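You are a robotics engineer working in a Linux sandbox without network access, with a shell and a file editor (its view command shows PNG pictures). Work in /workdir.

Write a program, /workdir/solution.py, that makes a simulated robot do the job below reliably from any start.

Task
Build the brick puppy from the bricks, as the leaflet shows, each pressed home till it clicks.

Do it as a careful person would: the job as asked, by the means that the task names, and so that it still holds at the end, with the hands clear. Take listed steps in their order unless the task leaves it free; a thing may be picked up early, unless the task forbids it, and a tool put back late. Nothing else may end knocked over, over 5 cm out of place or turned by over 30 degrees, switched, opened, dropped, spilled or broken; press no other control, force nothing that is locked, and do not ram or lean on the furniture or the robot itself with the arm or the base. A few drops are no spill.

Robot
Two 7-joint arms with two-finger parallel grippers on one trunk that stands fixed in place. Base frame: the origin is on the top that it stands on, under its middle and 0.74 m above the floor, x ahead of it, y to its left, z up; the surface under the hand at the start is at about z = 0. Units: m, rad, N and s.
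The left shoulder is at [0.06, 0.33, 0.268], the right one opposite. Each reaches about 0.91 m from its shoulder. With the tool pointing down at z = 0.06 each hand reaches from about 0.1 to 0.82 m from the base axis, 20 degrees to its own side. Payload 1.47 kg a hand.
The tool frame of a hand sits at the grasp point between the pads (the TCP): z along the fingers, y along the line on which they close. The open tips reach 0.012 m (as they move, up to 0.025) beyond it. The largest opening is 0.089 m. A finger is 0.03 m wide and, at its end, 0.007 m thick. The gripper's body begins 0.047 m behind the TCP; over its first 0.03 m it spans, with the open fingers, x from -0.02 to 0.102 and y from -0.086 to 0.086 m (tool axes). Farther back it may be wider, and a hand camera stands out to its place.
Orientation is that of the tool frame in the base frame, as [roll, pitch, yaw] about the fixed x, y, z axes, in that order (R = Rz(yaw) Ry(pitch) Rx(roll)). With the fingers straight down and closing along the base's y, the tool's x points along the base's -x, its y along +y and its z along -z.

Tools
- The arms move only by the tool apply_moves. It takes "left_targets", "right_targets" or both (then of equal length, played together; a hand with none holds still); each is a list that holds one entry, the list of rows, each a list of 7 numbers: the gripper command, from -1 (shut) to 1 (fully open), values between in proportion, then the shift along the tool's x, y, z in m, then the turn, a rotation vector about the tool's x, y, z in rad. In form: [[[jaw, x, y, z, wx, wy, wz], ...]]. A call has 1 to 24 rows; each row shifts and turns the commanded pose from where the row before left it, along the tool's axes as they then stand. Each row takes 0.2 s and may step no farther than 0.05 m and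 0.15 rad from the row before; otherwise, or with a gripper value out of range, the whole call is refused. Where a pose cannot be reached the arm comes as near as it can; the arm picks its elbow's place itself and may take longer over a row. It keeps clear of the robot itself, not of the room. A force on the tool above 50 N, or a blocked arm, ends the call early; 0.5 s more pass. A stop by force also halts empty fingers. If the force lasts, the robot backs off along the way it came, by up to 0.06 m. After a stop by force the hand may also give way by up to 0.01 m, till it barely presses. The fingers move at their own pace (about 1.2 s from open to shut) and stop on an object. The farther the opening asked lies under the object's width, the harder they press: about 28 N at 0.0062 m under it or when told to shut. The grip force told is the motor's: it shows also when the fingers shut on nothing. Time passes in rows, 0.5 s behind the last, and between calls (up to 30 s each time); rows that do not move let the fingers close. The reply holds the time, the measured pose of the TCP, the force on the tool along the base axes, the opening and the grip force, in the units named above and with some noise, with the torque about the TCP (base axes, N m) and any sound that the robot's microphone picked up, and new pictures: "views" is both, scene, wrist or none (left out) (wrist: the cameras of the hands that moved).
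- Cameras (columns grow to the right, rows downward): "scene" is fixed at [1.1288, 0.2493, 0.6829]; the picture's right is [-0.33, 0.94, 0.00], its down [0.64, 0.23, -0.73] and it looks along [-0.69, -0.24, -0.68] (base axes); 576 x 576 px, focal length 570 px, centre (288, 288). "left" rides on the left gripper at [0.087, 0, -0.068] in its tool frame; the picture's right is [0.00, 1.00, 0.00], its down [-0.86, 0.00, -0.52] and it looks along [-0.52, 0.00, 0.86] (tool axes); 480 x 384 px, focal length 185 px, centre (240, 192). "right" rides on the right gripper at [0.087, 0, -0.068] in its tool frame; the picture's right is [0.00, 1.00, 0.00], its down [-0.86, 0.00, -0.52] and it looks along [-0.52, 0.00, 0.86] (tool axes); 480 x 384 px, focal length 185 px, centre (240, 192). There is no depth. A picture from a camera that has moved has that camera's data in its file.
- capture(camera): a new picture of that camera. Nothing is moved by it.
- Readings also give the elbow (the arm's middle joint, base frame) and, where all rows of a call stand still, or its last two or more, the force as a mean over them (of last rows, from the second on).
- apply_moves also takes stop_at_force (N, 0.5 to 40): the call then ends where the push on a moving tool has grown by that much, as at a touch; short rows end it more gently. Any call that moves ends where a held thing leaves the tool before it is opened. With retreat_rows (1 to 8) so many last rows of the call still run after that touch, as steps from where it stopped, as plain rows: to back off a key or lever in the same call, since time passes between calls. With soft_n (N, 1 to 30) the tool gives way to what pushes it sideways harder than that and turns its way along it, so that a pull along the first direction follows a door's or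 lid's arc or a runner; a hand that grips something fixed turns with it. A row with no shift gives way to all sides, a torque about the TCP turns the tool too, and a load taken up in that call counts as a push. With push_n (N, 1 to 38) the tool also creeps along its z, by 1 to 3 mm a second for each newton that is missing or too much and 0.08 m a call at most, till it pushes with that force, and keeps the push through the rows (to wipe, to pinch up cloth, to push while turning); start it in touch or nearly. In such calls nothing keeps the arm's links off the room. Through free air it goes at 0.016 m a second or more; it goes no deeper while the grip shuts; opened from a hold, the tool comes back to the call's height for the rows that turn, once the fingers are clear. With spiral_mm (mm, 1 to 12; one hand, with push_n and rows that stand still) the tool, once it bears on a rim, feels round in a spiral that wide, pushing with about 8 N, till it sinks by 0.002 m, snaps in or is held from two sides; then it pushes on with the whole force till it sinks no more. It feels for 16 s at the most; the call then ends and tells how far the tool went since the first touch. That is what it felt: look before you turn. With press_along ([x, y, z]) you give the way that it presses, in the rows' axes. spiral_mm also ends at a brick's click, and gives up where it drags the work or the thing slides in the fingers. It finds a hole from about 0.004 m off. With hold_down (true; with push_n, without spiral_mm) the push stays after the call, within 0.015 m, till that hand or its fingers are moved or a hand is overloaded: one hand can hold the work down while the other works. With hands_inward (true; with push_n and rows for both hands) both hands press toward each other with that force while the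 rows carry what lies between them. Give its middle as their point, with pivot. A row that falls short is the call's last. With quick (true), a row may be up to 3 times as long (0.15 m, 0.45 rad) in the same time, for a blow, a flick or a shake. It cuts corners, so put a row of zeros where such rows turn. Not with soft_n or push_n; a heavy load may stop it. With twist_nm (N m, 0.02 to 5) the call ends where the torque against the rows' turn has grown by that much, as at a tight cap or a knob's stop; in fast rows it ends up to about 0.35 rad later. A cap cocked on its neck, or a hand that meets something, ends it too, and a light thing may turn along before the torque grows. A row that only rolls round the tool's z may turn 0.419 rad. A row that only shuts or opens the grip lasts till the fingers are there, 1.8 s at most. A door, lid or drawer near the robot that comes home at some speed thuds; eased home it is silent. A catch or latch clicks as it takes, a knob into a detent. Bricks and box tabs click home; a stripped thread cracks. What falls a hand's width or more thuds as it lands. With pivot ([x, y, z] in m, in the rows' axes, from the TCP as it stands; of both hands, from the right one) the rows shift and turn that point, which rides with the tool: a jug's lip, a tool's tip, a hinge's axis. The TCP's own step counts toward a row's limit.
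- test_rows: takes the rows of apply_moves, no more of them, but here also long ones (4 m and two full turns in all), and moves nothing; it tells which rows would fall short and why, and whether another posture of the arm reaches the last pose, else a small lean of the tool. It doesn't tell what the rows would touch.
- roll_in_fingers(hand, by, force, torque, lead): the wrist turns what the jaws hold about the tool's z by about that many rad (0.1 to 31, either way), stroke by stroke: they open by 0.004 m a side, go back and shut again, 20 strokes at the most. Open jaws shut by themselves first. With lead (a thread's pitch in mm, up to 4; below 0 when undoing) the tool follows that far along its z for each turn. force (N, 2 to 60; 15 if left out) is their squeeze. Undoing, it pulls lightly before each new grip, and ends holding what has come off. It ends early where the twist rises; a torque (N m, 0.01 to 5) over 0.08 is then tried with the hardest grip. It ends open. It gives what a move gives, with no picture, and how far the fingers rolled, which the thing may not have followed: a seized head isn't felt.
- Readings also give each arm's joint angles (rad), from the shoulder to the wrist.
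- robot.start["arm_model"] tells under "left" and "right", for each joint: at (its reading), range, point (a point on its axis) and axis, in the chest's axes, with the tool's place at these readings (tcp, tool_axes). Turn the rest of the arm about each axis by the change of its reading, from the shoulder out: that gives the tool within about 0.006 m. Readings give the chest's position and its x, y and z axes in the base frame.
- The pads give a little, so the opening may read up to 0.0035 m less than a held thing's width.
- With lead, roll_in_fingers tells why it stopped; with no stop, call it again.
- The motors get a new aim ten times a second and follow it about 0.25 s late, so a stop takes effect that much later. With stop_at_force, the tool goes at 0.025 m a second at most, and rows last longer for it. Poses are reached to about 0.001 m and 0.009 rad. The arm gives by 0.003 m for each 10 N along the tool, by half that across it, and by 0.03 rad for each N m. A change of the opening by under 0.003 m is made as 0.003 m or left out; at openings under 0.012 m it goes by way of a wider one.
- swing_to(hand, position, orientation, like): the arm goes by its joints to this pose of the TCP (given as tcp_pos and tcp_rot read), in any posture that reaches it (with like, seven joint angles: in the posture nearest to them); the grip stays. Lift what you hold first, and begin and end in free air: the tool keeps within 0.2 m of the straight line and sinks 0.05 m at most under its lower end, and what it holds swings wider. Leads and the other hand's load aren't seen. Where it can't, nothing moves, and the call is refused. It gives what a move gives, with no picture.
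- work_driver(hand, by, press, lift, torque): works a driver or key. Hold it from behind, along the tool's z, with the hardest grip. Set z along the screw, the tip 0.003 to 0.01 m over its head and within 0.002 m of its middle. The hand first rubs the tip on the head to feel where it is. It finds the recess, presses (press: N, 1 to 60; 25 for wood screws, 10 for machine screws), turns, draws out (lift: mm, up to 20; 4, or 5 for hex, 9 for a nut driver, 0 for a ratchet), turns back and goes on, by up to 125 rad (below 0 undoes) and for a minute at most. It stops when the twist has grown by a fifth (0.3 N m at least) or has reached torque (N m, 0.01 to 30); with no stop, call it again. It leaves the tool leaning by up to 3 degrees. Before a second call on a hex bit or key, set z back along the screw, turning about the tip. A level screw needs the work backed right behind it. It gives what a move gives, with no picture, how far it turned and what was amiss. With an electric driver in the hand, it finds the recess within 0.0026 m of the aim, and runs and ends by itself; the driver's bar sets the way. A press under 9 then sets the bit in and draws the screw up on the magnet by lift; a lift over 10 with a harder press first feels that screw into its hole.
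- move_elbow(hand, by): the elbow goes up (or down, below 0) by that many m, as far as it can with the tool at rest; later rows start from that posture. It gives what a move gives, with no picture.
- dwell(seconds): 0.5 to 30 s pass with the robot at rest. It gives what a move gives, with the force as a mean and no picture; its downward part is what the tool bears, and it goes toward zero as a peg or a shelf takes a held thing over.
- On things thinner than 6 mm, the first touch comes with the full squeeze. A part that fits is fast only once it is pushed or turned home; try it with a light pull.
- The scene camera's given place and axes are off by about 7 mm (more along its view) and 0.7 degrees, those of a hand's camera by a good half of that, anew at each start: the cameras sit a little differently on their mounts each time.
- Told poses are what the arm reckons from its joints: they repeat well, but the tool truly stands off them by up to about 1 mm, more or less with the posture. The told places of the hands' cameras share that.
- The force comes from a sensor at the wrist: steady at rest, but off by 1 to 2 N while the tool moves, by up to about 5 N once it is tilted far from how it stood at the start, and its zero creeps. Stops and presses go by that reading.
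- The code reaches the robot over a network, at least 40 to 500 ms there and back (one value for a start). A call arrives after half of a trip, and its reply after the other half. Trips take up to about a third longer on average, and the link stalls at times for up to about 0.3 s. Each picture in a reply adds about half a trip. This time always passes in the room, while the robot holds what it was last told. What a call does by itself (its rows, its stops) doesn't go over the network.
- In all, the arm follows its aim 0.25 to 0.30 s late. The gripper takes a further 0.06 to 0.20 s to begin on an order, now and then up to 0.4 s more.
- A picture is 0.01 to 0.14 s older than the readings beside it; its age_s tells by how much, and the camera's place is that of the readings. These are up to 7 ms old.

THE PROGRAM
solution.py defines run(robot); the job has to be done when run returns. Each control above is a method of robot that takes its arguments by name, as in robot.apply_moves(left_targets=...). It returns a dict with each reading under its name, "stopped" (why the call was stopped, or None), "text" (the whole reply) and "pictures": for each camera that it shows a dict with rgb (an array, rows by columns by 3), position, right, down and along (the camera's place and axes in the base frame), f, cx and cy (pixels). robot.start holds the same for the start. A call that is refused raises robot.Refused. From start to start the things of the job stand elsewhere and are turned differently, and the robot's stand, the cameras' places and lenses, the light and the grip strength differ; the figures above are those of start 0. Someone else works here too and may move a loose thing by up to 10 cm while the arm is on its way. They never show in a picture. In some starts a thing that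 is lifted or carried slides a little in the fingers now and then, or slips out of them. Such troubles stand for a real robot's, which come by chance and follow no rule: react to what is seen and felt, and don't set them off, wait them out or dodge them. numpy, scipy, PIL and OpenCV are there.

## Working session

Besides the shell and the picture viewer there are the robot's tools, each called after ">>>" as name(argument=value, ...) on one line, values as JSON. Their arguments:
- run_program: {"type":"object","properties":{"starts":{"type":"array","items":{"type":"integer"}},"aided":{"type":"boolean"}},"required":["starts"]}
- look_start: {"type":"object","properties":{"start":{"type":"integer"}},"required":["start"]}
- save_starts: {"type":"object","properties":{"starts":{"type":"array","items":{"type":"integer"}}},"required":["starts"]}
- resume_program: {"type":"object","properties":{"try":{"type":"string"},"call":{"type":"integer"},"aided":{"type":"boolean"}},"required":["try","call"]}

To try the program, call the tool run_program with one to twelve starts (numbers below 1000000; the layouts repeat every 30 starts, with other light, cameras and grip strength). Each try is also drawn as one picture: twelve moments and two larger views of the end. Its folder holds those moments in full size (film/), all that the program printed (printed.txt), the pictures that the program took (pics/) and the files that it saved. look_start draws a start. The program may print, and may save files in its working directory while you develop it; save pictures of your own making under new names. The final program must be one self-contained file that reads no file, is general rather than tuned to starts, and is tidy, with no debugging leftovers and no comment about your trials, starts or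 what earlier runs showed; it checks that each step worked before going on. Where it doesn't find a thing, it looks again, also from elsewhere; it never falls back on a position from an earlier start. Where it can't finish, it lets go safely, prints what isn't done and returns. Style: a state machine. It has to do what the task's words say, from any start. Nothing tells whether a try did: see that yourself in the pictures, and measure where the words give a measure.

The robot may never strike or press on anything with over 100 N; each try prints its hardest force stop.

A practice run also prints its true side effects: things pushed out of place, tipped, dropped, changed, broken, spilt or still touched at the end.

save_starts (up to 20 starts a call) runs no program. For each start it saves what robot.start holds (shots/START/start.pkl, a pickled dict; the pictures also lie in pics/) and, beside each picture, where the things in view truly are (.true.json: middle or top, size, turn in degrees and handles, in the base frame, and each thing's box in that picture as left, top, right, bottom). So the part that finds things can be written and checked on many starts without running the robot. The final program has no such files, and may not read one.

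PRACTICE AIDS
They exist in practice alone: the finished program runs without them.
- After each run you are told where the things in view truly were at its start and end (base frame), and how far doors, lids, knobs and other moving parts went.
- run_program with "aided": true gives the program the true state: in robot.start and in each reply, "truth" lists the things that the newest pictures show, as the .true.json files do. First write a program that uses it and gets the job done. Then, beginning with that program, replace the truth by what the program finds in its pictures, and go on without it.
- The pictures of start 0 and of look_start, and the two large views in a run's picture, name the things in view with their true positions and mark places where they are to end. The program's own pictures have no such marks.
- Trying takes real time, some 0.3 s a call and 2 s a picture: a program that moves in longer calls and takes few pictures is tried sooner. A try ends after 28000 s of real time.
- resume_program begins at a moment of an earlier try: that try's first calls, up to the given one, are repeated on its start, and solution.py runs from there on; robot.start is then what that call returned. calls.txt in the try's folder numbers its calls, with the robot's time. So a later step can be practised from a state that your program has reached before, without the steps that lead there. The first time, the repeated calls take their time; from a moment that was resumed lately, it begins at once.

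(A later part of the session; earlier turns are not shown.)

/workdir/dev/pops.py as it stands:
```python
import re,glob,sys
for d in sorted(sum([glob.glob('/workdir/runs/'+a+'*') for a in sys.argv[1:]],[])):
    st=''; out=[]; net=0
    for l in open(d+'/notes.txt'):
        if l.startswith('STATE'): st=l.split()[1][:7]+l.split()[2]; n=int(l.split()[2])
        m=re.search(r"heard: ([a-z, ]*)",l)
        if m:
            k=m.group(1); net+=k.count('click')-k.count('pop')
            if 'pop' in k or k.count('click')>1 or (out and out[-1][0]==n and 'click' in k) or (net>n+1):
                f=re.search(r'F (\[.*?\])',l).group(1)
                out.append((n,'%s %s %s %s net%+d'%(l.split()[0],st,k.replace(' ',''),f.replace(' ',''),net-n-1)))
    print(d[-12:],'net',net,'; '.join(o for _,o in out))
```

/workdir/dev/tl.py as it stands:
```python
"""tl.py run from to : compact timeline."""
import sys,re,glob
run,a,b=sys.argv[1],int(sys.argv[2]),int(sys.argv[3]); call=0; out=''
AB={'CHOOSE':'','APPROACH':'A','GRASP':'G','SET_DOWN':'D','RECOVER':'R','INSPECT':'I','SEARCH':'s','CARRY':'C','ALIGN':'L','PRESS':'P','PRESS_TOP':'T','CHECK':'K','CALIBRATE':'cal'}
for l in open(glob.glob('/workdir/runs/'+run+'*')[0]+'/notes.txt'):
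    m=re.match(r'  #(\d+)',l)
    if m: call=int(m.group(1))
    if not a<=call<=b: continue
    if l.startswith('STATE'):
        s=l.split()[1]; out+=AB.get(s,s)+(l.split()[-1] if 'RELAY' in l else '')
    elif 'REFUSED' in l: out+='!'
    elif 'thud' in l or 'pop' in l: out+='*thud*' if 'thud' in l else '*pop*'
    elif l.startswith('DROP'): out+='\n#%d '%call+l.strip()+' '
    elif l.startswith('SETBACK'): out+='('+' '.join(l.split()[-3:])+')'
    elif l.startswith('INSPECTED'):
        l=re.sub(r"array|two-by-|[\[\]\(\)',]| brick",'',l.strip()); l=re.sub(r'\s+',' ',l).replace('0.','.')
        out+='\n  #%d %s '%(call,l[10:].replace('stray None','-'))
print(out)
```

>>> run_program(starts=[105,106,107,108,109,110,111,112,113,114], aided=true)

```text
start 105: the program ran to its end; ended at 1263 s after 658 calls; force stops 0; side effects: none; picture: runs/024_start105/film.png
truly, at the start (base frame, m): green base plate middle [0.38, -0.245, 0.005], turned 91.0 degrees; white two-by-two brick middle [0.243, -0.309, 0.012], turned -136.0 degrees; white two-by-two brick middle [0.506, -0.355, 0.012], turned 22.0 degrees; orange two-by-two brick middle [0.557, -0.536, 0.012], turned 104.0 degrees; brown two-by-three brick middle [0.467, -0.602, 0.012], turned -124.0 degrees; brown two-by-three brick middle [0.314, -0.457, 0.012], turned -87.0 degrees; white two-by-two brick middle [0.175, -0.221, 0.012], turned 156.0 degrees; brown two-by-two brick middle [0.415, -0.462, 0.012], turned 70.0 degrees; brown two-by-two brick middle [0.176, -0.138, 0.012], turned 95.0 degrees; white two-by-two sloped brick middle [0.268, -0.369, 0.012], turned -134.0 degrees; red two-by-two building plate middle [0.278, 0.006, 0.005], turned -128.0 degrees; brown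 two-by-four brick middle [-0.063, -0.172, 0.012], turned 0.0 degrees; black two-by-four brick middle [0.261, -0.098, 0.012], turned 155.0 degrees; brown two-by-two building tile middle [0.095, -0.034, 0.003], turned -38.0 degrees; leaflet middle [0.594, -0.135, 0.133], turned -47.0 degrees
truly, at the end (base frame, m): green base plate middle [0.38, -0.242, 0.005], turned 90.0 degrees; white two-by-two brick middle [0.38, -0.29, 0.018], turned 0.0 degrees; brown two-by-three brick middle [0.38, -0.282, 0.037], turned 90.0 degrees; white two-by-two brick middle [0.38, -0.258, 0.057], turned 90.0 degrees; brown two-by-two brick middle [0.38, -0.29, 0.057], turned 90.0 degrees; white two-by-two sloped brick middle [0.38, -0.29, 0.076], turned 90.0 degrees; brown two-by-four brick middle [0.38, -0.226, 0.082], turned -89.0 degrees; black two-by-four brick middle [0.38, -0.242, 0.101], turned -180.0 degrees; beige two-by-two sloped brick middle [0.38, -0.211, 0.102], turned 91.0 degrees; brown two-by-two building tile middle [0.38, -0.242, 0.112], turned -180.0 degrees; leaflet middle [0.594, -0.135, 0.133], turned -47.0 degrees
#126 [2] the orange 2x2 brick was not gripped squarely
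#403 [10] there was no way to the brown 2x4 brick
presses 11111111212111
The puppy is built.
real 2421 s, cpu 259 s

start 106: the program ran to its end; ended at 1270 s after 737 calls; force stops 0; side effects: none; picture: runs/024_start106/film.png
truly, at the start (base frame, m): green base plate middle [0.337, -0.156, 0.005], turned 107.0 degrees; white two-by-two brick middle [0.092, 0.081, 0.012], turned 13.0 degrees; white two-by-two brick middle [0.141, -0.521, 0.012], turned 67.0 degrees; orange two-by-two brick middle [0.355, -0.32, 0.012], turned 156.0 degrees; brown two-by-three brick middle [0.433, -0.47, 0.012], turned 51.0 degrees; brown two-by-three brick middle [0.212, -0.216, 0.012], turned -22.0 degrees; white two-by-two brick middle [0.232, 0.313, 0.012], turned -153.0 degrees; brown two-by-two brick middle [0.194, -0.438, 0.012], turned 8.0 degrees; brown two-by-two brick middle [0.507, 0.087, 0.012], turned -143.0 degrees; white two-by-two sloped brick middle [0.219, -0.514, 0.012], turned 129.0 degrees; red two-by-two building plate middle [0.36, 0.019, 0.005], turned -10.0 degrees; brown two-by-four brick middle [0.095, -0.085, 0.012], turned 49.0 degrees; black two-by-four brick middle [0.205, 0.144, 0.012], turned -87.0 degrees; brown two-by-two building tile middle [0.219, -0.027, 0.003], turned -70.0 degrees; leaflet middle [0.605, -0.236, 0.133], turned -92.0 degrees
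truly, at the end (base frame, m): green base plate middle [0.34, -0.155, 0.005], turned 108.0 degrees; white two-by-two brick middle [0.355, -0.2, 0.018], turned -72.0 degrees; white two-by-two brick middle [0.345, -0.17, 0.057], turned 18.0 degrees; orange two-by-two brick middle [0.32, -0.094, 0.018], turned -162.0 degrees; brown two-by-three brick middle [0.353, -0.193, 0.037], turned -72.0 degrees; brown two-by-three brick middle [0.337, -0.147, 0.037], turned 108.0 degrees; white two-by-two brick middle [0.335, -0.14, 0.018], turned 18.0 degrees; brown two-by-two brick middle [0.335, -0.14, 0.057], turned -161.0 degrees; brown two-by-two brick middle [0.355, -0.2, 0.057], turned -162.0 degrees; white two-by-two sloped brick middle [0.355, -0.2, 0.076], turned 108.0 degrees; red two-by-two building plate middle [0.335, -0.14, 0.069], turned 109.0 degrees; brown two-by-four brick middle [0.335, -0.14, 0.082], turned -71.0 degrees; black two-by-four brick middle [0.34, -0.155, 0.101], turned 19.0 degrees; beige two-by-two sloped brick middle [0.33, -0.125, 0.101], turned 109.0 degrees; brown two-by-two building tile middle [0.34, -0.155, 0.112], turned -71.0 degrees; leaflet middle [0.605, -0.236, 0.133], turned -92.0 degrees
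#37 [0] the white 2x2 brick was not between the fingers
#133 [1] the white 2x2 brick slid in the fingers, or its place was not seen
presses 11111111242111
The puppy is built.
real 2420 s, cpu 182 s

start 107: the program ran to its end; ended at 837 s after 466 calls; force stops 0; side effects: none; picture: runs/024_start107/film.png
truly, at the start (base frame, m): green base plate middle [0.315, -0.436, 0.005], turned -171.0 degrees; white two-by-two brick middle [0.213, 0.003, 0.012], turned 127.0 degrees; white two-by-two brick middle [0.559, -0.541, 0.012], turned -46.0 degrees; orange two-by-two brick middle [0.538, -0.364, 0.012], turned -18.0 degrees; brown two-by-three brick middle [0.437, -0.147, 0.012], turned -31.0 degrees; brown two-by-three brick middle [0.475, -0.289, 0.012], turned 72.0 degrees; white two-by-two brick middle [0.221, -0.111, 0.012], turned -154.0 degrees; brown two-by-two brick middle [0.623, -0.42, 0.012], turned 150.0 degrees; brown two-by-two brick middle [0.283, 0.024, 0.012], turned -60.0 degrees; white two-by-two sloped brick middle [0.672, -0.456, 0.012], turned 16.0 degrees; red two-by-two building plate middle [0.19, -0.321, 0.005], turned -151.0 degrees; brown two-by-four brick middle [0.003, -0.16, 0.012], turned -144.0 degrees; black two-by-four brick middle [0.217, 0.106, 0.012], turned 134.0 degrees; beige two-by-two sloped brick middle [0.28, -0.196, 0.012], turned -80.0 degrees; brown two-by-two building tile middle [0.342, -0.093, 0.003], turned -2.0 degrees; leaflet middle [0.59, -0.038, 0.133], turned -52.0 degrees
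truly, at the end (base frame, m): green base plate middle [0.309, -0.437, 0.005], turned -172.0 degrees; white two-by-two brick middle [0.325, -0.435, 0.018], turned -172.0 degrees; white two-by-two brick middle [0.262, -0.444, 0.018], turned 8.0 degrees; orange two-by-two brick middle [0.373, -0.428, 0.018], turned -82.0 degrees; brown two-by-three brick middle [0.317, -0.436, 0.037], turned 8.0 degrees; brown two-by-three brick middle [0.27, -0.442, 0.037], turned 8.0 degrees; white two-by-two brick middle [0.294, -0.439, 0.057], turned -82.0 degrees; brown two-by-two brick middle [0.325, -0.435, 0.057], turned 8.0 degrees; brown two-by-two brick middle [0.262, -0.444, 0.057], turned -172.0 degrees; white two-by-two sloped brick middle [0.262, -0.444, 0.076], turned 8.0 degrees; red two-by-two building plate middle [0.325, -0.435, 0.069], turned -82.0 degrees; brown two-by-four brick middle [0.003, -0.16, 0.012], turned -144.0 degrees; black two-by-four brick middle [0.217, 0.106, 0.012], turned 134.0 degrees; beige two-by-two sloped brick middle [0.28, -0.196, 0.012], turned -80.0 degrees; brown two-by-two building tile middle [0.342, -0.093, 0.003], turned -2.0 degrees; leaflet middle [0.59, -0.038, 0.133], turned -52.0 degrees
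#35 [0] the white 2x2 brick was not gripped squarely
#161 [3] the brown 2x3 brick slid in the fingers, or its place was not seen
#434 [10] the base plate was not seen clearly
#438 [10] the base plate was not seen clearly
#438 [10] the base plate was not seen clearly
#438 [10] the base plate was not seen clearly
#440 [10] the base plate was not seen clearly
#444 [10] the base plate was not seen clearly
#448 [10] the base plate was not seen clearly
#448 [10] the base plate was not seen clearly
#450 [10] the base plate was not seen clearly
#452 [10] the base plate was not seen clearly
#452 [10] the base plate was not seen clearly
#455 [10] the base plate was not seen clearly
#457 [10] the base plate was not seen clearly
#461 [10] the base plate was not seen clearly
#464 [10] the base plate was not seen clearly
#464 [10] the base plate was not seen clearly
#466 [10] the base plate was not seen clearly
presses 11111111110000
Not done, as the base plate was not seen clearly. Still to put on: brown 2x4 brick (step 7), black 2x4 brick (step 8), beige slope (step 8), brown tile (step 9).
real 1649 s, cpu 148 s

start 108: the program ran to its end; ended at 1172 s after 713 calls; force stops 0; side effects: none; picture: runs/024_start108/film.png
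truly, at the start (base frame, m): green base plate middle [0.301, 0.077, 0.005], turned 44.0 degrees; white two-by-two brick middle [0.409, 0.409, 0.012], turned 99.0 degrees; white two-by-two brick middle [0.372, 0.197, 0.012], turned 87.0 degrees; orange two-by-two brick middle [0.238, 0.176, 0.012], turned 40.0 degrees; brown two-by-three brick middle [0.175, -0.031, 0.012], turned -171.0 degrees; brown two-by-three brick middle [0.221, -0.121, 0.012], turned 81.0 degrees; white two-by-two brick middle [0.15, 0.093, 0.012], turned 140.0 degrees; brown two-by-two brick middle [0.021, 0.209, 0.012], turned 36.0 degrees; brown two-by-two brick middle [0.451, 0.137, 0.012], turned -45.0 degrees; white two-by-two sloped brick middle [0.071, -0.127, 0.012], turned 32.0 degrees; red two-by-two building plate middle [0.142, 0.183, 0.005], turned -120.0 degrees; brown two-by-four brick middle [0.36, 0.29, 0.012], turned -173.0 degrees; black two-by-four brick middle [0.638, 0.333, 0.012], turned -155.0 degrees; beige two-by-two sloped brick middle [0.514, 0.322, 0.012], turned -56.0 degrees; brown two-by-two building tile middle [0.415, 0.516, 0.003], turned -172.0 degrees; leaflet middle [0.458, -0.153, 0.133], turned -120.0 degrees
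truly, at the end (base frame, m): green base plate middle [0.294, 0.074, 0.005], turned 45.0 degrees; white two-by-two brick middle [0.305, 0.085, 0.018], turned 135.0 degrees; white two-by-two brick middle [0.283, 0.062, 0.057], turned 135.0 degrees; brown two-by-three brick middle [0.266, 0.045, 0.037], turned 45.0 degrees; brown two-by-three brick middle [0.3, 0.079, 0.037], turned -135.0 degrees; white two-by-two brick middle [0.26, 0.04, 0.018], turned 135.0 degrees; brown two-by-two brick middle [0.26, 0.04, 0.057], turned -45.0 degrees; white two-by-two sloped brick middle [0.26, 0.04, 0.076], turned 45.0 degrees; brown two-by-four brick middle [0.305, 0.085, 0.082], turned 45.0 degrees; black two-by-four brick middle [0.294, 0.074, 0.101], turned 135.0 degrees; beige two-by-two sloped brick middle [0.316, 0.096, 0.101], turned 45.0 degrees; brown two-by-two building tile middle [0.294, 0.074, 0.112], turned 135.0 degrees; leaflet middle [0.458, -0.153, 0.133], turned -120.0 degrees
#74 [1] the white 2x2 brick did not get to its place
#232 [5] the white 2x2 brick slid in the fingers, or its place was not seen
#363 [8] the white slope slid in the fingers, or its place was not seen
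#496 [11] the black 2x4 brick slid in the fingers, or its place was not seen
#499 [11] the black 2x4 brick could not be set down
presses 11211111111413
The puppy is built.
real 2328 s, cpu 200 s

start 109: the program ran to its end; ended at 1328 s after 650 calls; force stops 0; side effects: none; picture: runs/024_start109/film.png
truly, at the start (base frame, m): green base plate middle [0.434, 0.237, 0.005], turned 146.0 degrees; white two-by-two brick middle [0.573, 0.283, 0.012], turned -143.0 degrees; white two-by-two brick middle [0.38, 0.073, 0.012], turned -171.0 degrees; orange two-by-two brick middle [0.303, 0.197, 0.012], turned 92.0 degrees; brown two-by-three brick middle [0.15, 0.252, 0.012], turned -58.0 degrees; brown two-by-three brick middle [0.271, 0.049, 0.012], turned 73.0 degrees; white two-by-two brick middle [0.569, 0.498, 0.012], turned 81.0 degrees; brown two-by-two brick middle [-0.025, 0.147, 0.012], turned -122.0 degrees; brown two-by-two brick middle [0.704, 0.329, 0.012], turned -154.0 degrees; white two-by-two sloped brick middle [0.227, -0.016, 0.012], turned -60.0 degrees; red two-by-two building plate middle [0.511, 0.336, 0.005], turned 121.0 degrees; brown two-by-four brick middle [0.698, 0.217, 0.012], turned 166.0 degrees; black two-by-four brick middle [0.27, 0.37, 0.012], turned 12.0 degrees; beige two-by-two sloped brick middle [0.606, 0.383, 0.012], turned 35.0 degrees; brown two-by-two building tile middle [0.413, 0.505, 0.003], turned -30.0 degrees; leaflet middle [0.556, -0.113, 0.133], turned -136.0 degrees
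truly, at the end (base frame, m): green base plate middle [0.43, 0.235, 0.005], turned 147.0 degrees; white two-by-two brick middle [0.417, 0.244, 0.018], turned 147.0 degrees; white two-by-two brick middle [0.47, 0.209, 0.018], turned -33.0 degrees; orange two-by-two brick middle [0.376, 0.27, 0.018], turned 147.0 degrees; brown two-by-three brick middle [0.423, 0.24, 0.037], turned -33.0 degrees; brown two-by-three brick middle [0.463, 0.214, 0.037], turned -33.0 degrees; white two-by-two brick middle [0.443, 0.227, 0.057], turned 57.0 degrees; brown two-by-two brick middle [0.417, 0.244, 0.057], turned -33.0 degrees; brown two-by-two brick middle [0.47, 0.209, 0.057], turned -123.0 degrees; white two-by-two sloped brick middle [0.47, 0.209, 0.076], turned 147.0 degrees; red two-by-two building plate middle [0.417, 0.244, 0.069], turned 147.0 degrees; brown two-by-four brick middle [0.417, 0.244, 0.082], turned 147.0 degrees; black two-by-four brick middle [0.43, 0.235, 0.101], turned 57.0 degrees; beige two-by-two sloped brick middle [0.403, 0.253, 0.101], turned 147.0 degrees; brown two-by-two building tile middle [0.43, 0.235, 0.112], turned -33.0 degrees; leaflet middle [0.556, -0.113, 0.133], turned -136.0 degrees
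#244 [5] the white 2x2 brick was not between the fingers
#312 [7] there was no way to the brown 2x2 brick
#343 [7] there was no way to the brown 2x2 brick
#361 [7] there was no way to the brown 2x2 brick
#388 [7] there was no way to the brown 2x2 brick
presses 11111111111111
The puppy is built.
real 2329 s, cpu 184 s

start 110: the program ran to its end; ended at 1297 s after 697 calls; force stops 0; side effects: none; picture: runs/024_start110/film.png
truly, at the start (base frame, m): green base plate middle [0.349, -0.113, 0.005], turned 176.0 degrees; white two-by-two brick middle [0.213, 0.422, 0.012], turned 114.0 degrees; white two-by-two brick middle [0.146, -0.43, 0.012], turned 132.0 degrees; orange two-by-two brick middle [0.496, -0.295, 0.012], turned -90.0 degrees; brown two-by-three brick middle [0.474, 0.007, 0.012], turned -162.0 degrees; brown two-by-three brick middle [0.187, -0.129, 0.012], turned -153.0 degrees; white two-by-two brick middle [0.209, 0.284, 0.012], turned 48.0 degrees; brown two-by-two brick middle [0.185, -0.367, 0.012], turned 175.0 degrees; brown two-by-two brick middle [0.329, 0.36, 0.012], turned -148.0 degrees; white two-by-two sloped brick middle [0.225, 0.061, 0.012], turned -33.0 degrees; red two-by-two building plate middle [0.325, 0.163, 0.005], turned 64.0 degrees; brown two-by-four brick middle [0.18, 0.186, 0.012], turned -120.0 degrees; black two-by-four brick middle [0.119, 0.06, 0.012], turned 38.0 degrees; beige two-by-two sloped brick middle [0.396, 0.114, 0.012], turned -154.0 degrees; brown two-by-two building tile middle [0.093, 0.23, 0.003], turned 65.0 degrees; leaflet middle [0.639, -0.014, 0.133], turned -96.0 degrees
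truly, at the end (base frame, m): green base plate middle [0.347, -0.111, 0.005], turned 173.0 degrees; white two-by-two brick middle [0.395, -0.117, 0.018], turned 173.0 degrees; white two-by-two brick middle [0.332, -0.109, 0.018], turned 83.0 degrees; orange two-by-two brick middle [0.284, -0.104, 0.018], turned 173.0 degrees; brown two-by-three brick middle [0.387, -0.116, 0.037], turned -7.0 degrees; brown two-by-three brick middle [0.339, -0.11, 0.037], turned -7.0 degrees; white two-by-two brick middle [0.363, -0.113, 0.057], turned 173.0 degrees; brown two-by-two brick middle [0.332, -0.109, 0.057], turned 84.0 degrees; brown two-by-two brick middle [0.395, -0.117, 0.057], turned 173.0 degrees; white two-by-two sloped brick middle [0.395, -0.117, 0.076], turned 173.0 degrees; red two-by-two building plate middle [0.332, -0.109, 0.069], turned -96.0 degrees; brown two-by-four brick middle [0.332, -0.11, 0.082], turned 173.0 degrees; black two-by-four brick middle [0.347, -0.111, 0.101], turned -97.0 degrees; beige two-by-two sloped brick middle [0.316, -0.108, 0.101], turned 173.0 degrees; brown two-by-two building tile middle [0.347, -0.111, 0.112], turned 173.0 degrees; leaflet middle [0.639, -0.014, 0.133], turned -96.0 degrees
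#47 [0] the white 2x2 brick was not gripped squarely
#161 [2] the orange 2x2 brick slid in the fingers, or its place was not seen
#252 [4] the brown 2x3 brick slid in the fingers, or its place was not seen
presses 11111111111111
The puppy is built.
real 2520 s, cpu 248 s

start 111: the program ran to its end; ended at 1194 s after 690 calls; force stops 0; side effects: none; picture: runs/024_start111/film.png
truly, at the start (base frame, m): green base plate middle [0.284, 0.283, 0.005], turned 138.0 degrees; white two-by-two brick middle [0.503, 0.578, 0.012], turned 75.0 degrees; white two-by-two brick middle [0.349, 0.046, 0.012], turned -50.0 degrees; orange two-by-two brick middle [0.062, -0.1, 0.012], turned -67.0 degrees; brown two-by-three brick middle [0.35, 0.446, 0.012], turned -109.0 degrees; brown two-by-three brick middle [0.154, 0.098, 0.012], turned -177.0 degrees; white two-by-two brick middle [0.387, 0.165, 0.012], turned 117.0 degrees; brown two-by-two brick middle [0.422, 0.226, 0.012], turned 42.0 degrees; red two-by-two building plate middle [0.406, 0.337, 0.005], turned -13.0 degrees; brown two-by-four brick middle [0.609, 0.374, 0.012], turned -140.0 degrees; black two-by-four brick middle [0.731, 0.447, 0.012], turned 164.0 degrees; beige two-by-two sloped brick middle [0.506, 0.427, 0.012], turned 122.0 degrees; brown two-by-two building tile middle [0.552, 0.193, 0.003], turned 39.0 degrees; leaflet middle [0.62, -0.036, 0.133], turned -133.0 degrees
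truly, at the end (base frame, m): green base plate middle [0.283, 0.147, 0.005], turned 141.0 degrees; white two-by-two brick middle [0.295, 0.137, 0.057], turned -130.0 degrees; white two-by-two brick middle [0.32, 0.117, 0.018], turned -40.0 degrees; orange two-by-two brick middle [0.233, 0.188, 0.018], turned -39.0 degrees; brown two-by-three brick middle [0.276, 0.152, 0.037], turned 141.0 degrees; brown two-by-three brick middle [0.313, 0.122, 0.037], turned -40.0 degrees; white two-by-two brick middle [0.27, 0.157, 0.018], turned -40.0 degrees; brown two-by-two brick middle [0.27, 0.157, 0.057], turned 51.0 degrees; brown two-by-two brick middle [0.32, 0.117, 0.057], turned 50.0 degrees; white two-by-two sloped brick middle [0.32, 0.117, 0.076], turned 140.0 degrees; brown two-by-four brick middle [0.27, 0.157, 0.082], turned 141.0 degrees; black two-by-four brick middle [0.283, 0.147, 0.101], turned 51.0 degrees; beige two-by-two sloped brick middle [0.258, 0.167, 0.101], turned 141.0 degrees; brown two-by-two building tile middle [0.283, 0.147, 0.112], turned 51.0 degrees; leaflet middle [0.62, -0.036, 0.133], turned -133.0 degrees
#113 [2] the orange 2x2 brick did not get to its place
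#240 [5] the white 2x2 brick was not gripped squarely
#330 [7] there was no way to the brown 2x2 brick
#347 [7] there was no way to the brown 2x2 brick
#369 [7] there was no way to the brown 2x2 brick
#397 [7] there was no way to the brown 2x2 brick
#442 [7] the brown 2x2 brick did not get to its place
presses 11111111111111
The puppy is built.
real 2318 s, cpu 216 s

start 112: the program ran to its end; ended at 831 s after 486 calls; force stops 0; side effects: none; picture: runs/024_start112/film.png
truly, at the start (base frame, m): green base plate middle [0.348, -0.169, 0.005], turned 86.0 degrees; white two-by-two brick middle [0.319, 0.22, 0.012], turned -156.0 degrees; white two-by-two brick middle [0.399, -0.444, 0.012], turned 123.0 degrees; orange two-by-two brick middle [0.37, -0.356, 0.012], turned 120.0 degrees; brown two-by-three brick middle [0.296, -0.333, 0.012], turned 142.0 degrees; white two-by-two brick middle [0.242, 0.009, 0.012], turned -5.0 degrees; brown two-by-two brick middle [0.345, -0.503, 0.012], turned -27.0 degrees; brown two-by-two brick middle [0.109, 0.099, 0.012], turned -112.0 degrees; white two-by-two sloped brick middle [0.196, -0.482, 0.012], turned -46.0 degrees; red two-by-two building plate middle [0.211, 0.089, 0.005], turned 107.0 degrees; brown two-by-four brick middle [0.351, 0.126, 0.012], turned -21.0 degrees; black two-by-four brick middle [0.174, 0.205, 0.012], turned -158.0 degrees; beige two-by-two sloped brick middle [0.495, 0.198, 0.012], turned -1.0 degrees; brown two-by-two building tile middle [0.048, -0.08, 0.003], turned 20.0 degrees; leaflet middle [0.612, -0.164, 0.133], turned -95.0 degrees
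truly, at the end (base frame, m): green base plate middle [0.345, -0.17, 0.005], turned 85.0 degrees; white two-by-two brick middle [0.343, -0.186, 0.057], turned -5.0 degrees; white two-by-two brick middle [0.346, -0.154, 0.018], turned -5.0 degrees; orange two-by-two brick middle [0.35, -0.106, 0.018], turned 175.0 degrees; brown two-by-three brick middle [0.345, -0.162, 0.037], turned -95.0 degrees; brown two-by-three brick middle [0.342, -0.21, 0.037], turned -95.0 degrees; white two-by-two brick middle [0.341, -0.218, 0.018], turned -95.0 degrees; brown two-by-two brick middle [0.341, -0.218, 0.057], turned 85.0 degrees; white two-by-two sloped brick middle [0.341, -0.218, 0.076], turned 85.0 degrees; brown two-by-four brick middle [0.346, -0.154, 0.082], turned -95.0 degrees; black two-by-four brick middle [0.345, -0.17, 0.101], turned 175.0 degrees; beige two-by-two sloped brick middle [0.347, -0.138, 0.101], turned 85.0 degrees; brown two-by-two building tile middle [0.345, -0.17, 0.112], turned -5.0 degrees; leaflet middle [0.612, -0.164, 0.133], turned -95.0 degrees
presses 11111111111111
The puppy is built.
real 1654 s, cpu 110 s

start 113: the program ran to its end; ended at 1321 s after 615 calls; force stops 0; side effects: none; picture: runs/024_start113/film.png
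truly, at the start (base frame, m): green base plate middle [0.378, -0.21, 0.005], turned 151.0 degrees; white two-by-two brick middle [0.509, -0.175, 0.012], turned -112.0 degrees; white two-by-two brick middle [0.733, -0.3, 0.012], turned 139.0 degrees; orange two-by-two brick middle [0.59, -0.326, 0.012], turned 166.0 degrees; brown two-by-three brick middle [0.244, -0.059, 0.012], turned -140.0 degrees; brown two-by-three brick middle [0.664, -0.47, 0.012], turned -90.0 degrees; white two-by-two brick middle [0.201, 0.132, 0.012], turned 44.0 degrees; brown two-by-two brick middle [0.453, -0.065, 0.012], turned 50.0 degrees; brown two-by-two brick middle [0.175, -0.084, 0.012], turned 79.0 degrees; white two-by-two sloped brick middle [0.595, -0.191, 0.012], turned 167.0 degrees; red two-by-two building plate middle [0.257, -0.271, 0.005], turned 41.0 degrees; brown two-by-four brick middle [0.334, 0.065, 0.012], turned 80.0 degrees; black two-by-four brick middle [0.126, 0.074, 0.012], turned 154.0 degrees; beige two-by-two sloped brick middle [0.018, -0.134, 0.012], turned 90.0 degrees; brown two-by-two building tile middle [0.198, -0.207, 0.003], turned -5.0 degrees; leaflet middle [0.669, 0.004, 0.133], turned -43.0 degrees
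truly, at the end (base frame, m): green base plate middle [0.376, -0.206, 0.005], turned 152.0 degrees; white two-by-two brick middle [0.419, -0.229, 0.018], turned -118.0 degrees; white two-by-two brick middle [0.391, -0.213, 0.057], turned -28.0 degrees; orange two-by-two brick middle [0.32, -0.176, 0.018], turned 152.0 degrees; brown two-by-three brick middle [0.412, -0.225, 0.037], turned -28.0 degrees; brown two-by-three brick middle [0.369, -0.202, 0.037], turned 152.0 degrees; white two-by-two brick middle [0.362, -0.198, 0.018], turned 152.0 degrees; brown two-by-two brick middle [0.419, -0.229, 0.057], turned 62.0 degrees; brown two-by-two brick middle [0.362, -0.198, 0.057], turned -118.0 degrees; white two-by-two sloped brick middle [0.419, -0.229, 0.076], turned 152.0 degrees; red two-by-two building plate middle [0.362, -0.198, 0.069], turned -28.0 degrees; brown two-by-four brick middle [0.362, -0.198, 0.082], turned 152.0 degrees; black two-by-four brick middle [0.376, -0.206, 0.101], turned 62.0 degrees; beige two-by-two sloped brick middle [0.348, -0.191, 0.101], turned 152.0 degrees; brown two-by-two building tile middle [0.376, -0.206, 0.112], turned 152.0 degrees; leaflet middle [0.669, 0.004, 0.133], turned -43.0 degrees
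#155 [4] the brown 2x3 brick was not gripped squarely
#469 [12] there was no way to the beige slope
presses 11111111111111
The puppy is built.
real 2446 s, cpu 226 s

start 114: the program ran to its end; ended at 1004 s after 551 calls; force stops 0; side effects: none; picture: runs/024_start114/film.png
truly, at the start (base frame, m): green base plate middle [0.291, 0.107, 0.005], turned 50.0 degrees; white two-by-two brick middle [0.398, 0.315, 0.012], turned 25.0 degrees; white two-by-two brick middle [0.05, -0.091, 0.012], turned 2.0 degrees; brown two-by-three brick middle [0.137, 0.044, 0.012], turned -155.0 degrees; brown two-by-three brick middle [0.147, 0.161, 0.012], turned 127.0 degrees; white two-by-two brick middle [0.258, 0.246, 0.012], turned 180.0 degrees; brown two-by-two brick middle [0.169, -0.175, 0.012], turned 135.0 degrees; brown two-by-two brick middle [0.458, 0.102, 0.012], turned 170.0 degrees; white two-by-two sloped brick middle [0.288, -0.06, 0.012], turned -143.0 degrees; red two-by-two building plate middle [0.677, 0.247, 0.005], turned 123.0 degrees; brown two-by-four brick middle [0.516, 0.36, 0.012], turned 122.0 degrees; black two-by-four brick middle [0.539, 0.5, 0.012], turned -6.0 degrees; beige two-by-two sloped brick middle [0.415, 0.039, 0.012], turned -58.0 degrees; brown two-by-two building tile middle [0.309, 0.309, 0.003], turned -4.0 degrees; leaflet middle [0.571, -0.083, 0.133], turned -142.0 degrees
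truly, at the end (base frame, m): green base plate middle [0.286, 0.107, 0.005], turned 49.0 degrees; white two-by-two brick middle [0.296, 0.119, 0.018], turned -131.0 degrees; white two-by-two brick middle [0.275, 0.095, 0.057], turned -41.0 degrees; orange two-by-two brick middle [0.328, 0.155, 0.018], turned -41.0 degrees; brown two-by-three brick middle [0.259, 0.076, 0.037], turned -131.0 degrees; brown two-by-three brick middle [0.291, 0.113, 0.037], turned 49.0 degrees; white two-by-two brick middle [0.254, 0.07, 0.018], turned -131.0 degrees; brown two-by-two brick middle [0.296, 0.119, 0.057], turned 49.0 degrees; brown two-by-two brick middle [0.254, 0.07, 0.057], turned -131.0 degrees; white two-by-two sloped brick middle [0.254, 0.07, 0.076], turned 49.0 degrees; brown two-by-four brick middle [0.296, 0.119, 0.082], turned 49.0 degrees; black two-by-four brick middle [0.285, 0.107, 0.101], turned -41.0 degrees; beige two-by-two sloped brick middle [0.306, 0.131, 0.101], turned 49.0 degrees; brown two-by-two building tile middle [0.285, 0.107, 0.112], turned -41.0 degrees; leaflet middle [0.571, -0.083, 0.133], turned -142.0 degrees
#246 [5] the white 2x2 brick did not get to its place
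presses 11121111111111
The puppy is built.
real 1913 s, cpu 170 s
```

```bash
cd /workdir; python dev/pops.py 024; python dev/wr2.py 11 024 | cut -c1-170;  python dev/wr2.py 13 024 | cut -c1-170; grep -c "STATE FIRM" runs/024*/notes.txt | head -3; python dev/tl.py 024_start107 425 445 | cut -c1-170
```

```text
024_start105 net 14 #506 PRESS11 pop,click [-0.6,-1.4,9.8] net-1; #508 PRESS11 click [0.4,-1.8,14.3] net+0
024_start106 net 14 
024_start107 net 10 
024_start108 net 14 
024_start109 net 14 
024_start110 net 14 
024_start111 net 14 
024_start112 net 14 
024_start113 net 14 
024_start114 net 14 
start105 ESS r 5/-1.1/+10/0.3 8/-1.3/+39/0.8PC 9/-1.3/+50/3.4 13/-1.7/+59/3.8C 2/+0.3/+68/3.7
start106 ESS r 5/+0.0/+0/0.2 8/-1.3/+41/0.4 9/-2.2/+54/2.9 15/-3.4/+38/3.3C 1/+0.3/-35/3.3
start108 ESS l 6/-0.9/+1/0.0 12/-1.4/+22/0.1 17/-1.9/+43/0.1 18/-0.4/-99/0.1 1/-0.3/+0/-0.1 -1/-0.4/-35/-6.1 -1/-0.4/-49/-6.0
start108 ESS l 6/-0.5/+43/0.0 12/-1.3/+0/0.0 17/-1.9/+15/0.1 17/-0.9/-0/0.1 20/-2.9/+64/0.1 0/+0.0/+7/-0.2 -0/-0.6/-63/-5.6 -1/-0.4/-49/-5.6
start108 ESS l 6/-0.7/+7/0.0 11/-1.7/-7/0.1 17/-2.3/-28/0.1 16/-0.8/-71/0.1 19/-1.4/-57/0.1 0/-0.1/-50/-0.2 -1/+0.1/+21/-5.4 -1/-0.0/+7/-5.7
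start109 ESS l 5/+0.4/+20/0.0 9/+0.1/-39/0.4 8/-1.8/+48/2.9C 0/+0.8/-8/2.9
start110 ESS r 6/+0.0/-45/0.1 9/-0.1/-22/0.4 9/-2.8/+60/2.2 14/-0.8/+29/3.3C 1/+0.4/+26/3.4
start111 ESS l 5/-0.3/-1/0.1 8/-0.2/-10/0.4 9/-3.1/+111/2.8 13/-2.7/-22/3.2C 0/+0.2/+81/3.2
start112 ESS r 5/-0.3/+19/0.1 10/-1.8/+71/0.8 9/-1.2/+5/3.3C 0/+0.0/-17/3.3
start113 ESS l 3/+0.1/-31/0.0 6/-0.7/-35/0.3 9/-1.6/+18/0.4 9/-2.0/+5/3.3C 0/+0.4/-31/3.3
start114 ESS l 6/+0.7/-46/0.1 9/-1.2/+31/0.3 10/-2.5/+58/3.1C 1/+0.7/-14/3.2
start105 ESS l 3/-0.6/-10/0.0 7/-0.8/-30/0.3 8/-2.5/+40/0.5 9/-3.2/+89/1.8 14/-0.9/+8/1.9 16/-2.4/+29/1.9 17/-4.0/+97/1.9 18/-2.9/+39/1.9
start105 TOP l 2/+0.1/+30/0.5 4/-0.9/+30/0.6 7/-1.5/+60/0.8 10/-2.0/+90/1.6C -0/+0.4/+10/1.4 -1/+0.5/-1/1.4 -1/+0.9/+29/-6.6 -1/+0.4/-20/-7.6
start106 ESS l 3/-0.0/+0/0.1 7/-0.2/-35/0.4 10/-0.8/-44/0.6 12/-1.9/-120/1.7 16/-1.5/-132/1.8 16/-3.3/-20/1.8 18/-2.9/-35/1.8 19/-3.3/-30/1.8
start106 TOP l 4/-0.0/-47/0.2 6/-1.1/-28/0.3 9/-2.2/+13/1.2 12/-2.2/-50/1.7C 0/-0.3/-16/1.7 -0/+0.0/-32/1.7 -1/+0.1/-22/-7.4 -1/+0.1/-19/-7.4
start108 ESS l 6/-1.1/-28/0.1 11/-1.3/+7/0.1 17/-2.3/-36/0.2 18/-1.0/-156/0.3 18/-3.5/-7/0.3 21/-1.3/-0/0.3 -1/-0.6/-92/0.5 -0/-0.4/-57/-5.8
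start108 ESS l 5/-0.1/+106/0.0 11/-0.9/+56/0.1 16/-2.1/+42/0.1 16/-0.2/+191/0.2 19/-2.3/+212/0.2 0/+0.3/+57/0.0 -1/+0.5/+64/-4.1 -1/+0.3/+49/-4.2
start108 ESS l 3/-0.2/+35/1.0 7/-0.9/+99/1.4 10/-1.5/+42/2.6 16/-2.0/-71/2.9 17/-0.3/-92/2.9 19/-2.3/+7/2.9 -0/-0.1/-7/2.8
start109 ESS l 4/-0.8/-19/0.1 8/-1.0/-31/0.5 10/-1.2/+67/1.9 15/-1.5/+31/2.0 17/-1.0/-0/2.1 18/-2.0/+40/2.1 -0/-0.0/-31/2.0
start109 TOP l 3/+0.3/-103/0.4 6/-1.3/-25/0.5 10/-1.3/-63/2.0C -1/-0.0/-43/1.7 -1/+0.0/-68/1.6 -2/+0.6/+41/-6.9 -2/+0.4/+39/-7.4
start110 ESS l 4/+0.2/+25/0.0 8/+0.3/+7/0.4 9/-1.1/+68/1.7 13/-0.8/+11/1.8 16/-1.2/-32/1.8 18/-2.4/+129/1.8 20/-1.5/-24/1.8 0/+0.5/+52/1.5
start110 TOP l 5/+0.4/-1/0.3 7/-0.9/+26/0.4 8/-2.4/+64/2.0C 1/+0.5/+39/1.8 0/+0.4/+39/1.7 0/+0.5/+78/-6.6 1/+0.4/+50/-7.5
start111 ESS l 5/-0.3/-20/0.1 8/-0.9/+27/0.5 13/-0.3/-44/1.9 18/-0.3/+2/2.0 18/-2.5/-83/1.9 0/-0.7/-51/1.6
start111 TOP l 5/-0.5/+15/0.5 8/-1.5/+27/0.9 11/-1.4/+4/2.6C 1/+0.1/-9/2.3 0/+0.3/-1/2.3 -0/-0.0/-9/-6.2 -0/-0.1/-9/-7.2
start112 ESS r 5/-1.0/+41/0.0 9/-0.3/+1/0.5 15/-2.9/+165/1.3 16/-2.7/+130/1.4 18/-3.4/+174/1.4 0/+0.4/-20/1.3
start112 TOP r 5/-0.5/-31/0.4 8/-0.3/-20/0.6 10/-2.3/-26/2.5C 1/-0.1/-43/2.1 0/-0.3/-43/2.1 -1/-0.0/+1/-6.2 -1/+0.4/+62/-7.5
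start113 ESS l 4/-0.7/+18/0.1 7/-0.4/+9/0.4 8/-1.2/+68/0.4 12/-1.7/+46/0.9 16/-1.4/-45/1.0 17/-2.4/-109/1.0 18/-2.6/+53/1.1 18/-2.7/-23/1.1
start113 TOP l 4/+0.2/-45/0.3 7/-1.0/+66/0.5 9/-1.3/+44/0.9 10/-2.0/+49/2.7C 0/+0.4/-37/2.6 -0/+0.3/-10/2.6 -1/+0.1/-5/-5.9
start114 ESS l 5/-1.4/+62/0.2 9/-0.8/+27/0.5 12/-0.3/-8/2.0 18/-1.8/+149/2.0 19/-1.4/+157/2.1 0/-0.2/+21/1.9
start114 TOP l 5/+0.6/-21/0.5 8/-1.3/+65/0.9 12/-3.0/+53/2.1C 0/+0.7/-17/1.8 -0/+0.2/-31/1.8 -1/+0.2/+11/-7.2 -1/+0.3/+5/-7.1
runs/024_start105/notes.txt:14
runs/024_start106/notes.txt:14
runs/024_start107/notes.txt:10
PKFIRMcal(not seen clearly)cal(not seen clearly)cal(not seen clearly)cal(not seen clearly)cal(not seen clearly)cal(not seen clearly)cal
```

```bash
cd /workdir; python dev/tl.py 024_start109 305 395 | cut -c1-200 | grep -v "SAW scan" | head -90
```

```text
!!!!(brown 2x2 brick)RI
  #331 4 brown 2x2 -.025 .144 .122 - true  A!!!!(brown 2x2 brick)RI
  #352 4 brown 2x2 -.03 .143 .146 - true  A!!!!(brown 2x2 brick)RI
  #379 4 brown 2x2 -.034 .146 .108 - true  A!!!!(brown 2x2 brick)RI
```

```bash
cd /workdir; sed -n '/#424 /,/#440 /p' runs/024_start107/notes.txt | cut -c1-170; echo ------; sed -n '/#304 /,/#335 /p' runs/024_start109/notes.txt | cut -c1-220
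```

```text
  #424 apply right 733.1 {'stop_at_force': 5} [0.3263, -0.4341, 0.0993] F [-0.6, -0.5, 0.7] w 0.0316 
  #425 apply right 734.0  [0.3264, -0.4342, 0.0995] F [-0.5, -0.5, 0.7] w 0.0316 
SAW held [ 0.13 -0.03 -0.  ]
SAW find_plate (array([ 0.3104, -0.4364,  0.    ]), np.float64(0.1399))
STATE PRESS 9 red 2x2 plate cpu 119 
GOAL 9 0 [ 0.3264 -0.4339  0.0905] yaw -3.0011
  #426 apply right 736.9 {'stop_at_force': 3} [0.3266, -0.4343, 0.0933] F [-0.5, -0.1, 0.9] w 0.0316 ["stopped in row 9 (right hand): the force on the tool changed by as 
  #427 apply right 738.2  [0.3261, -0.4346, 0.0934] F [-1.3, -0.1, 7.0] w 0.0316 
  #428 apply right 739.5  [0.3261, -0.4345, 0.0931] F [-1.8, -0.8, 10.7] w 0.0316 
  #429 apply right 740.8  [0.3262, -0.4343, 0.0902] F [-0.2, 0.8, 11.3] w 0.0316 ['heard: click']
  #430 apply right 742.2  [0.3253, -0.4344, 0.0903] F [-0.6, -0.2, 1.3] w 0.0316 
STATE CHECK 9 red 2x2 plate cpu 119 
  #431 apply right 743.1  [0.3253, -0.4345, 0.0903] F [-0.8, -0.4, 0.9] w 0.0316 
SAW held [ 0.26  0.01 -0.  ]
SAW find_plate (array([ 0.309 , -0.437 ,  0.0001]), np.float64(0.138))
BIAS 9 right [ 0.28 -0.18 -0.08] [-5.  1.  4.]
  #432 apply right 745.1  [0.3254, -0.4345, 0.0903] F [-0.5, -0.6, 0.7] w 0.0464 
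  #433 apply right 746.4  [0.3251, -0.4343, 0.1456] F [-0.5, -0.3, 0.6] w 0.046 
  #434 apply right 747.3  [0.3254, -0.4344, 0.1454] F [-0.3, -0.3, 0.6] w 0.046 
SAW find_plate (array([ 0.3087, -0.4372,  0.0001]), np.float64(0.1368))
SAW confirm True
STATE FIRM 10 brown 2x4 brick cpu 120 
STATE CHOOSE 10 brown 2x4 brick cpu 120 
STATE CALIBRATE 10 brown 2x4 brick cpu 122 
SAW calibrate (False, 0, False)
SETBACK the base plate was not seen clearly
STATE CHOOSE 10 brown 2x4 brick cpu 122 
STATE CALIBRATE 10 brown 2x4 brick cpu 123 
  #435 swing right 753.2  [0.1679, -0.4984, 0.3483] F [-0.3, -0.4, 0.7] w 0.0464 
  #436 swing left 754.7  [0.4192, -0.0106, 0.4115] F [0.0, -0.1, -0.3] w 0.0889 
  #437 swing left 757.0  [0.3098, -0.1767, 0.3773] F [0.0, 0.1, 0.4] w 0.0889 
  #438 apply left 758.7  [0.309, -0.1773, 0.3771] F [0.4, 0.2, 0.5] w 0.0889 
SAW calibrate (False, 1, False)
SETBACK the base plate was not seen clearly
STATE CHOOSE 10 brown 2x4 brick cpu 124 
STATE CALIBRATE 10 brown 2x4 brick cpu 125 
SAW calibrate (False, 0, False)
SETBACK the base plate was not seen clearly
STATE CHOOSE 10 brown 2x4 brick cpu 125 
STATE CALIBRATE 10 brown 2x4 brick cpu 127 
SAW calibrate (False, 0, False)
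SETBACK the base plate was not seen clearly
STATE CHOOSE 10 brown 2x4 brick cpu 127 
STATE CALIBRATE 10 brown 2x4 brick cpu 128 
  #439 swing left 764.1  [0.3021, -0.1779, 0.3766] F [0.3, -0.2, 0.2] w 0.0889 
  #440 apply left 765.0  [0.3021, -0.1779, 0.3768] F [0.6, -0.3, 0.1] w 0.0889 
------
  #304 swing right 638.2  [0.4722, -0.2468, 0.4275] F [-0.2, -0.5, 0.2] w 0.0456 
  #305 swing left 640.6  [0.271, 0.0562, 0.1806] F [-0.2, 0.3, -0.2] w 0.0456 
  #306 swing left 642.2  [0.0745, 0.0641, 0.1792] F [-0.5, -0.3, 0.0] w 0.0456 
  #307 swing left 644.6  [-0.0242, 0.1454, 0.1427] F [-0.8, 0.0, -0.3] w 0.0456 
  #308 REFUSED swing_to it found no way there; nothing moved
  #309 swing left 646.2  [-0.0251, 0.1442, 0.1222] F [-0.5, 0.2, -0.2] w 0.0456 
  #310 REFUSED swing_to it found no way there; nothing moved
  #311 REFUSED swing_to it found no way there; nothing moved
  #312 REFUSED swing_to it found no way there; nothing moved
SETBACK there was no way to the brown 2x2 brick
STATE RECOVER 7 brown 2x2 brick cpu 98 
  #313 apply left 648.7  [-0.0241, 0.1443, 0.1588] F [-0.9, 0.1, -0.4] w 0.0456 
STATE INSPECT 7 brown 2x2 brick cpu 98 
  #314 swing left 652.3  [-0.0209, 0.174, 0.1602] F [-0.4, -0.2, -0.2] w 0.0456 
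  #315 apply left 653.5  [-0.0206, 0.1739, 0.1599] F [-0.4, -0.1, 0.0] w 0.0456 
  #316 swing left 656.8  [-0.0646, 0.1494, 0.1004] F [-0.7, -0.1, -0.5] w 0.0456 
  #317 apply left 657.9  [-0.0644, 0.1495, 0.1004] F [-0.7, 0.2, -0.5] w 0.0456 
  #318 swing left 661.0  [-0.1237, 0.2263, 0.3609] F [-0.7, 0.2, -0.8] w 0.0456 
  #319 swing left 665.0  [-0.0782, 0.1273, 0.2587] F [-0.8, 0.2, -0.6] w 0.0456 
  #320 swing left 669.1  [-0.0312, 0.1046, 0.1403] F [-0.4, 0.2, -0.3] w 0.0456 
  #321 swing left 670.4  [-0.0314, 0.1044, 0.1] F [-0.7, 0.3, -0.5] w 0.0456 
  #322 apply left 671.6  [-0.0315, 0.1043, 0.1002] F [-0.8, 0.2, -0.4] w 0.0456 
  #323 swing left 674.1  [-0.0995, 0.1383, 0.1579] F [-0.7, 0.0, -0.9] w 0.0456 
  #324 swing left 675.7  [-0.0774, 0.145, 0.2763] F [-0.4, -0.2, -0.5] w 0.0456 
  #325 swing left 678.3  [0.1466, 0.1002, 0.3134] F [-1.0, 0.0, 0.0] w 0.0456 
  #326 swing left 681.1  [0.3148, 0.2782, 0.348] F [-0.7, 0.0, -0.3] w 0.0456 
  #327 swing right 683.5  [0.3442, -0.0325, 0.3436] F [-0.3, -0.5, 0.4] w 0.0456 
  #328 swing right 685.9  [0.1364, 0.044, 0.243] F [-0.2, -0.6, 0.0] w 0.0456 
  #329 swing right 690.6  [0.0773, 0.0513, 0.2426] F [0.3, 0.0, 0.2] w 0.0456 
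  #330 swing right 692.5  [0.0147, 0.1385, 0.0996] F [-0.4, -0.1, 0.3] w 0.0456 
  #331 apply right 693.6  [0.0148, 0.1385, 0.0997] F [0.0, -0.2, -0.1] w 0.0456 
SAW find_plate (array([0.4301, 0.2406, 0.    ]), np.float64(2.569))
SAW scan [('brown 2x2 brick', -0.025, 0.147, 0.0)]
SAW find_plate None
SAW scan [('brown 2x2 brick', -0.025, 0.147, 0.0)]
SAW find_plate None
SAW scan [('brown 2x2 brick', -0.025, 0.147, 0.0)]
SAW find_plate None
SAW scan [('brown 2x2 brick', -0.024, 0.146, 0.0), ('black 2x4 brick', 0.27, 0.368, 0.0)]
INSPECTED 4 brown 2x2 brick [-0.025  0.144  0.122] stray None true []
STATE CHOOSE 7 brown 2x2 brick cpu 112 
STATE APPROACH 7 brown 2x2 brick cpu 112 
  #332 swing right 708.8  [0.1562, 0.0038, 0.1808] F [0.0, -0.2, 0.4] w 0.0456 
  #333 swing right 710.7  [0.2185, -0.0056, 0.3731] F [-0.4, -0.4, -0.2] w 0.0456 
  #334 swing right 713.2  [0.4475, -0.1668, 0.4281] F [-0.2, -0.4, 0.2] w 0.0456 
  #335 swing left 715.2  [0.1667, 0.1353, 0.3643] F [-0.4, 0.2, -0.2] w 0.0456 
```

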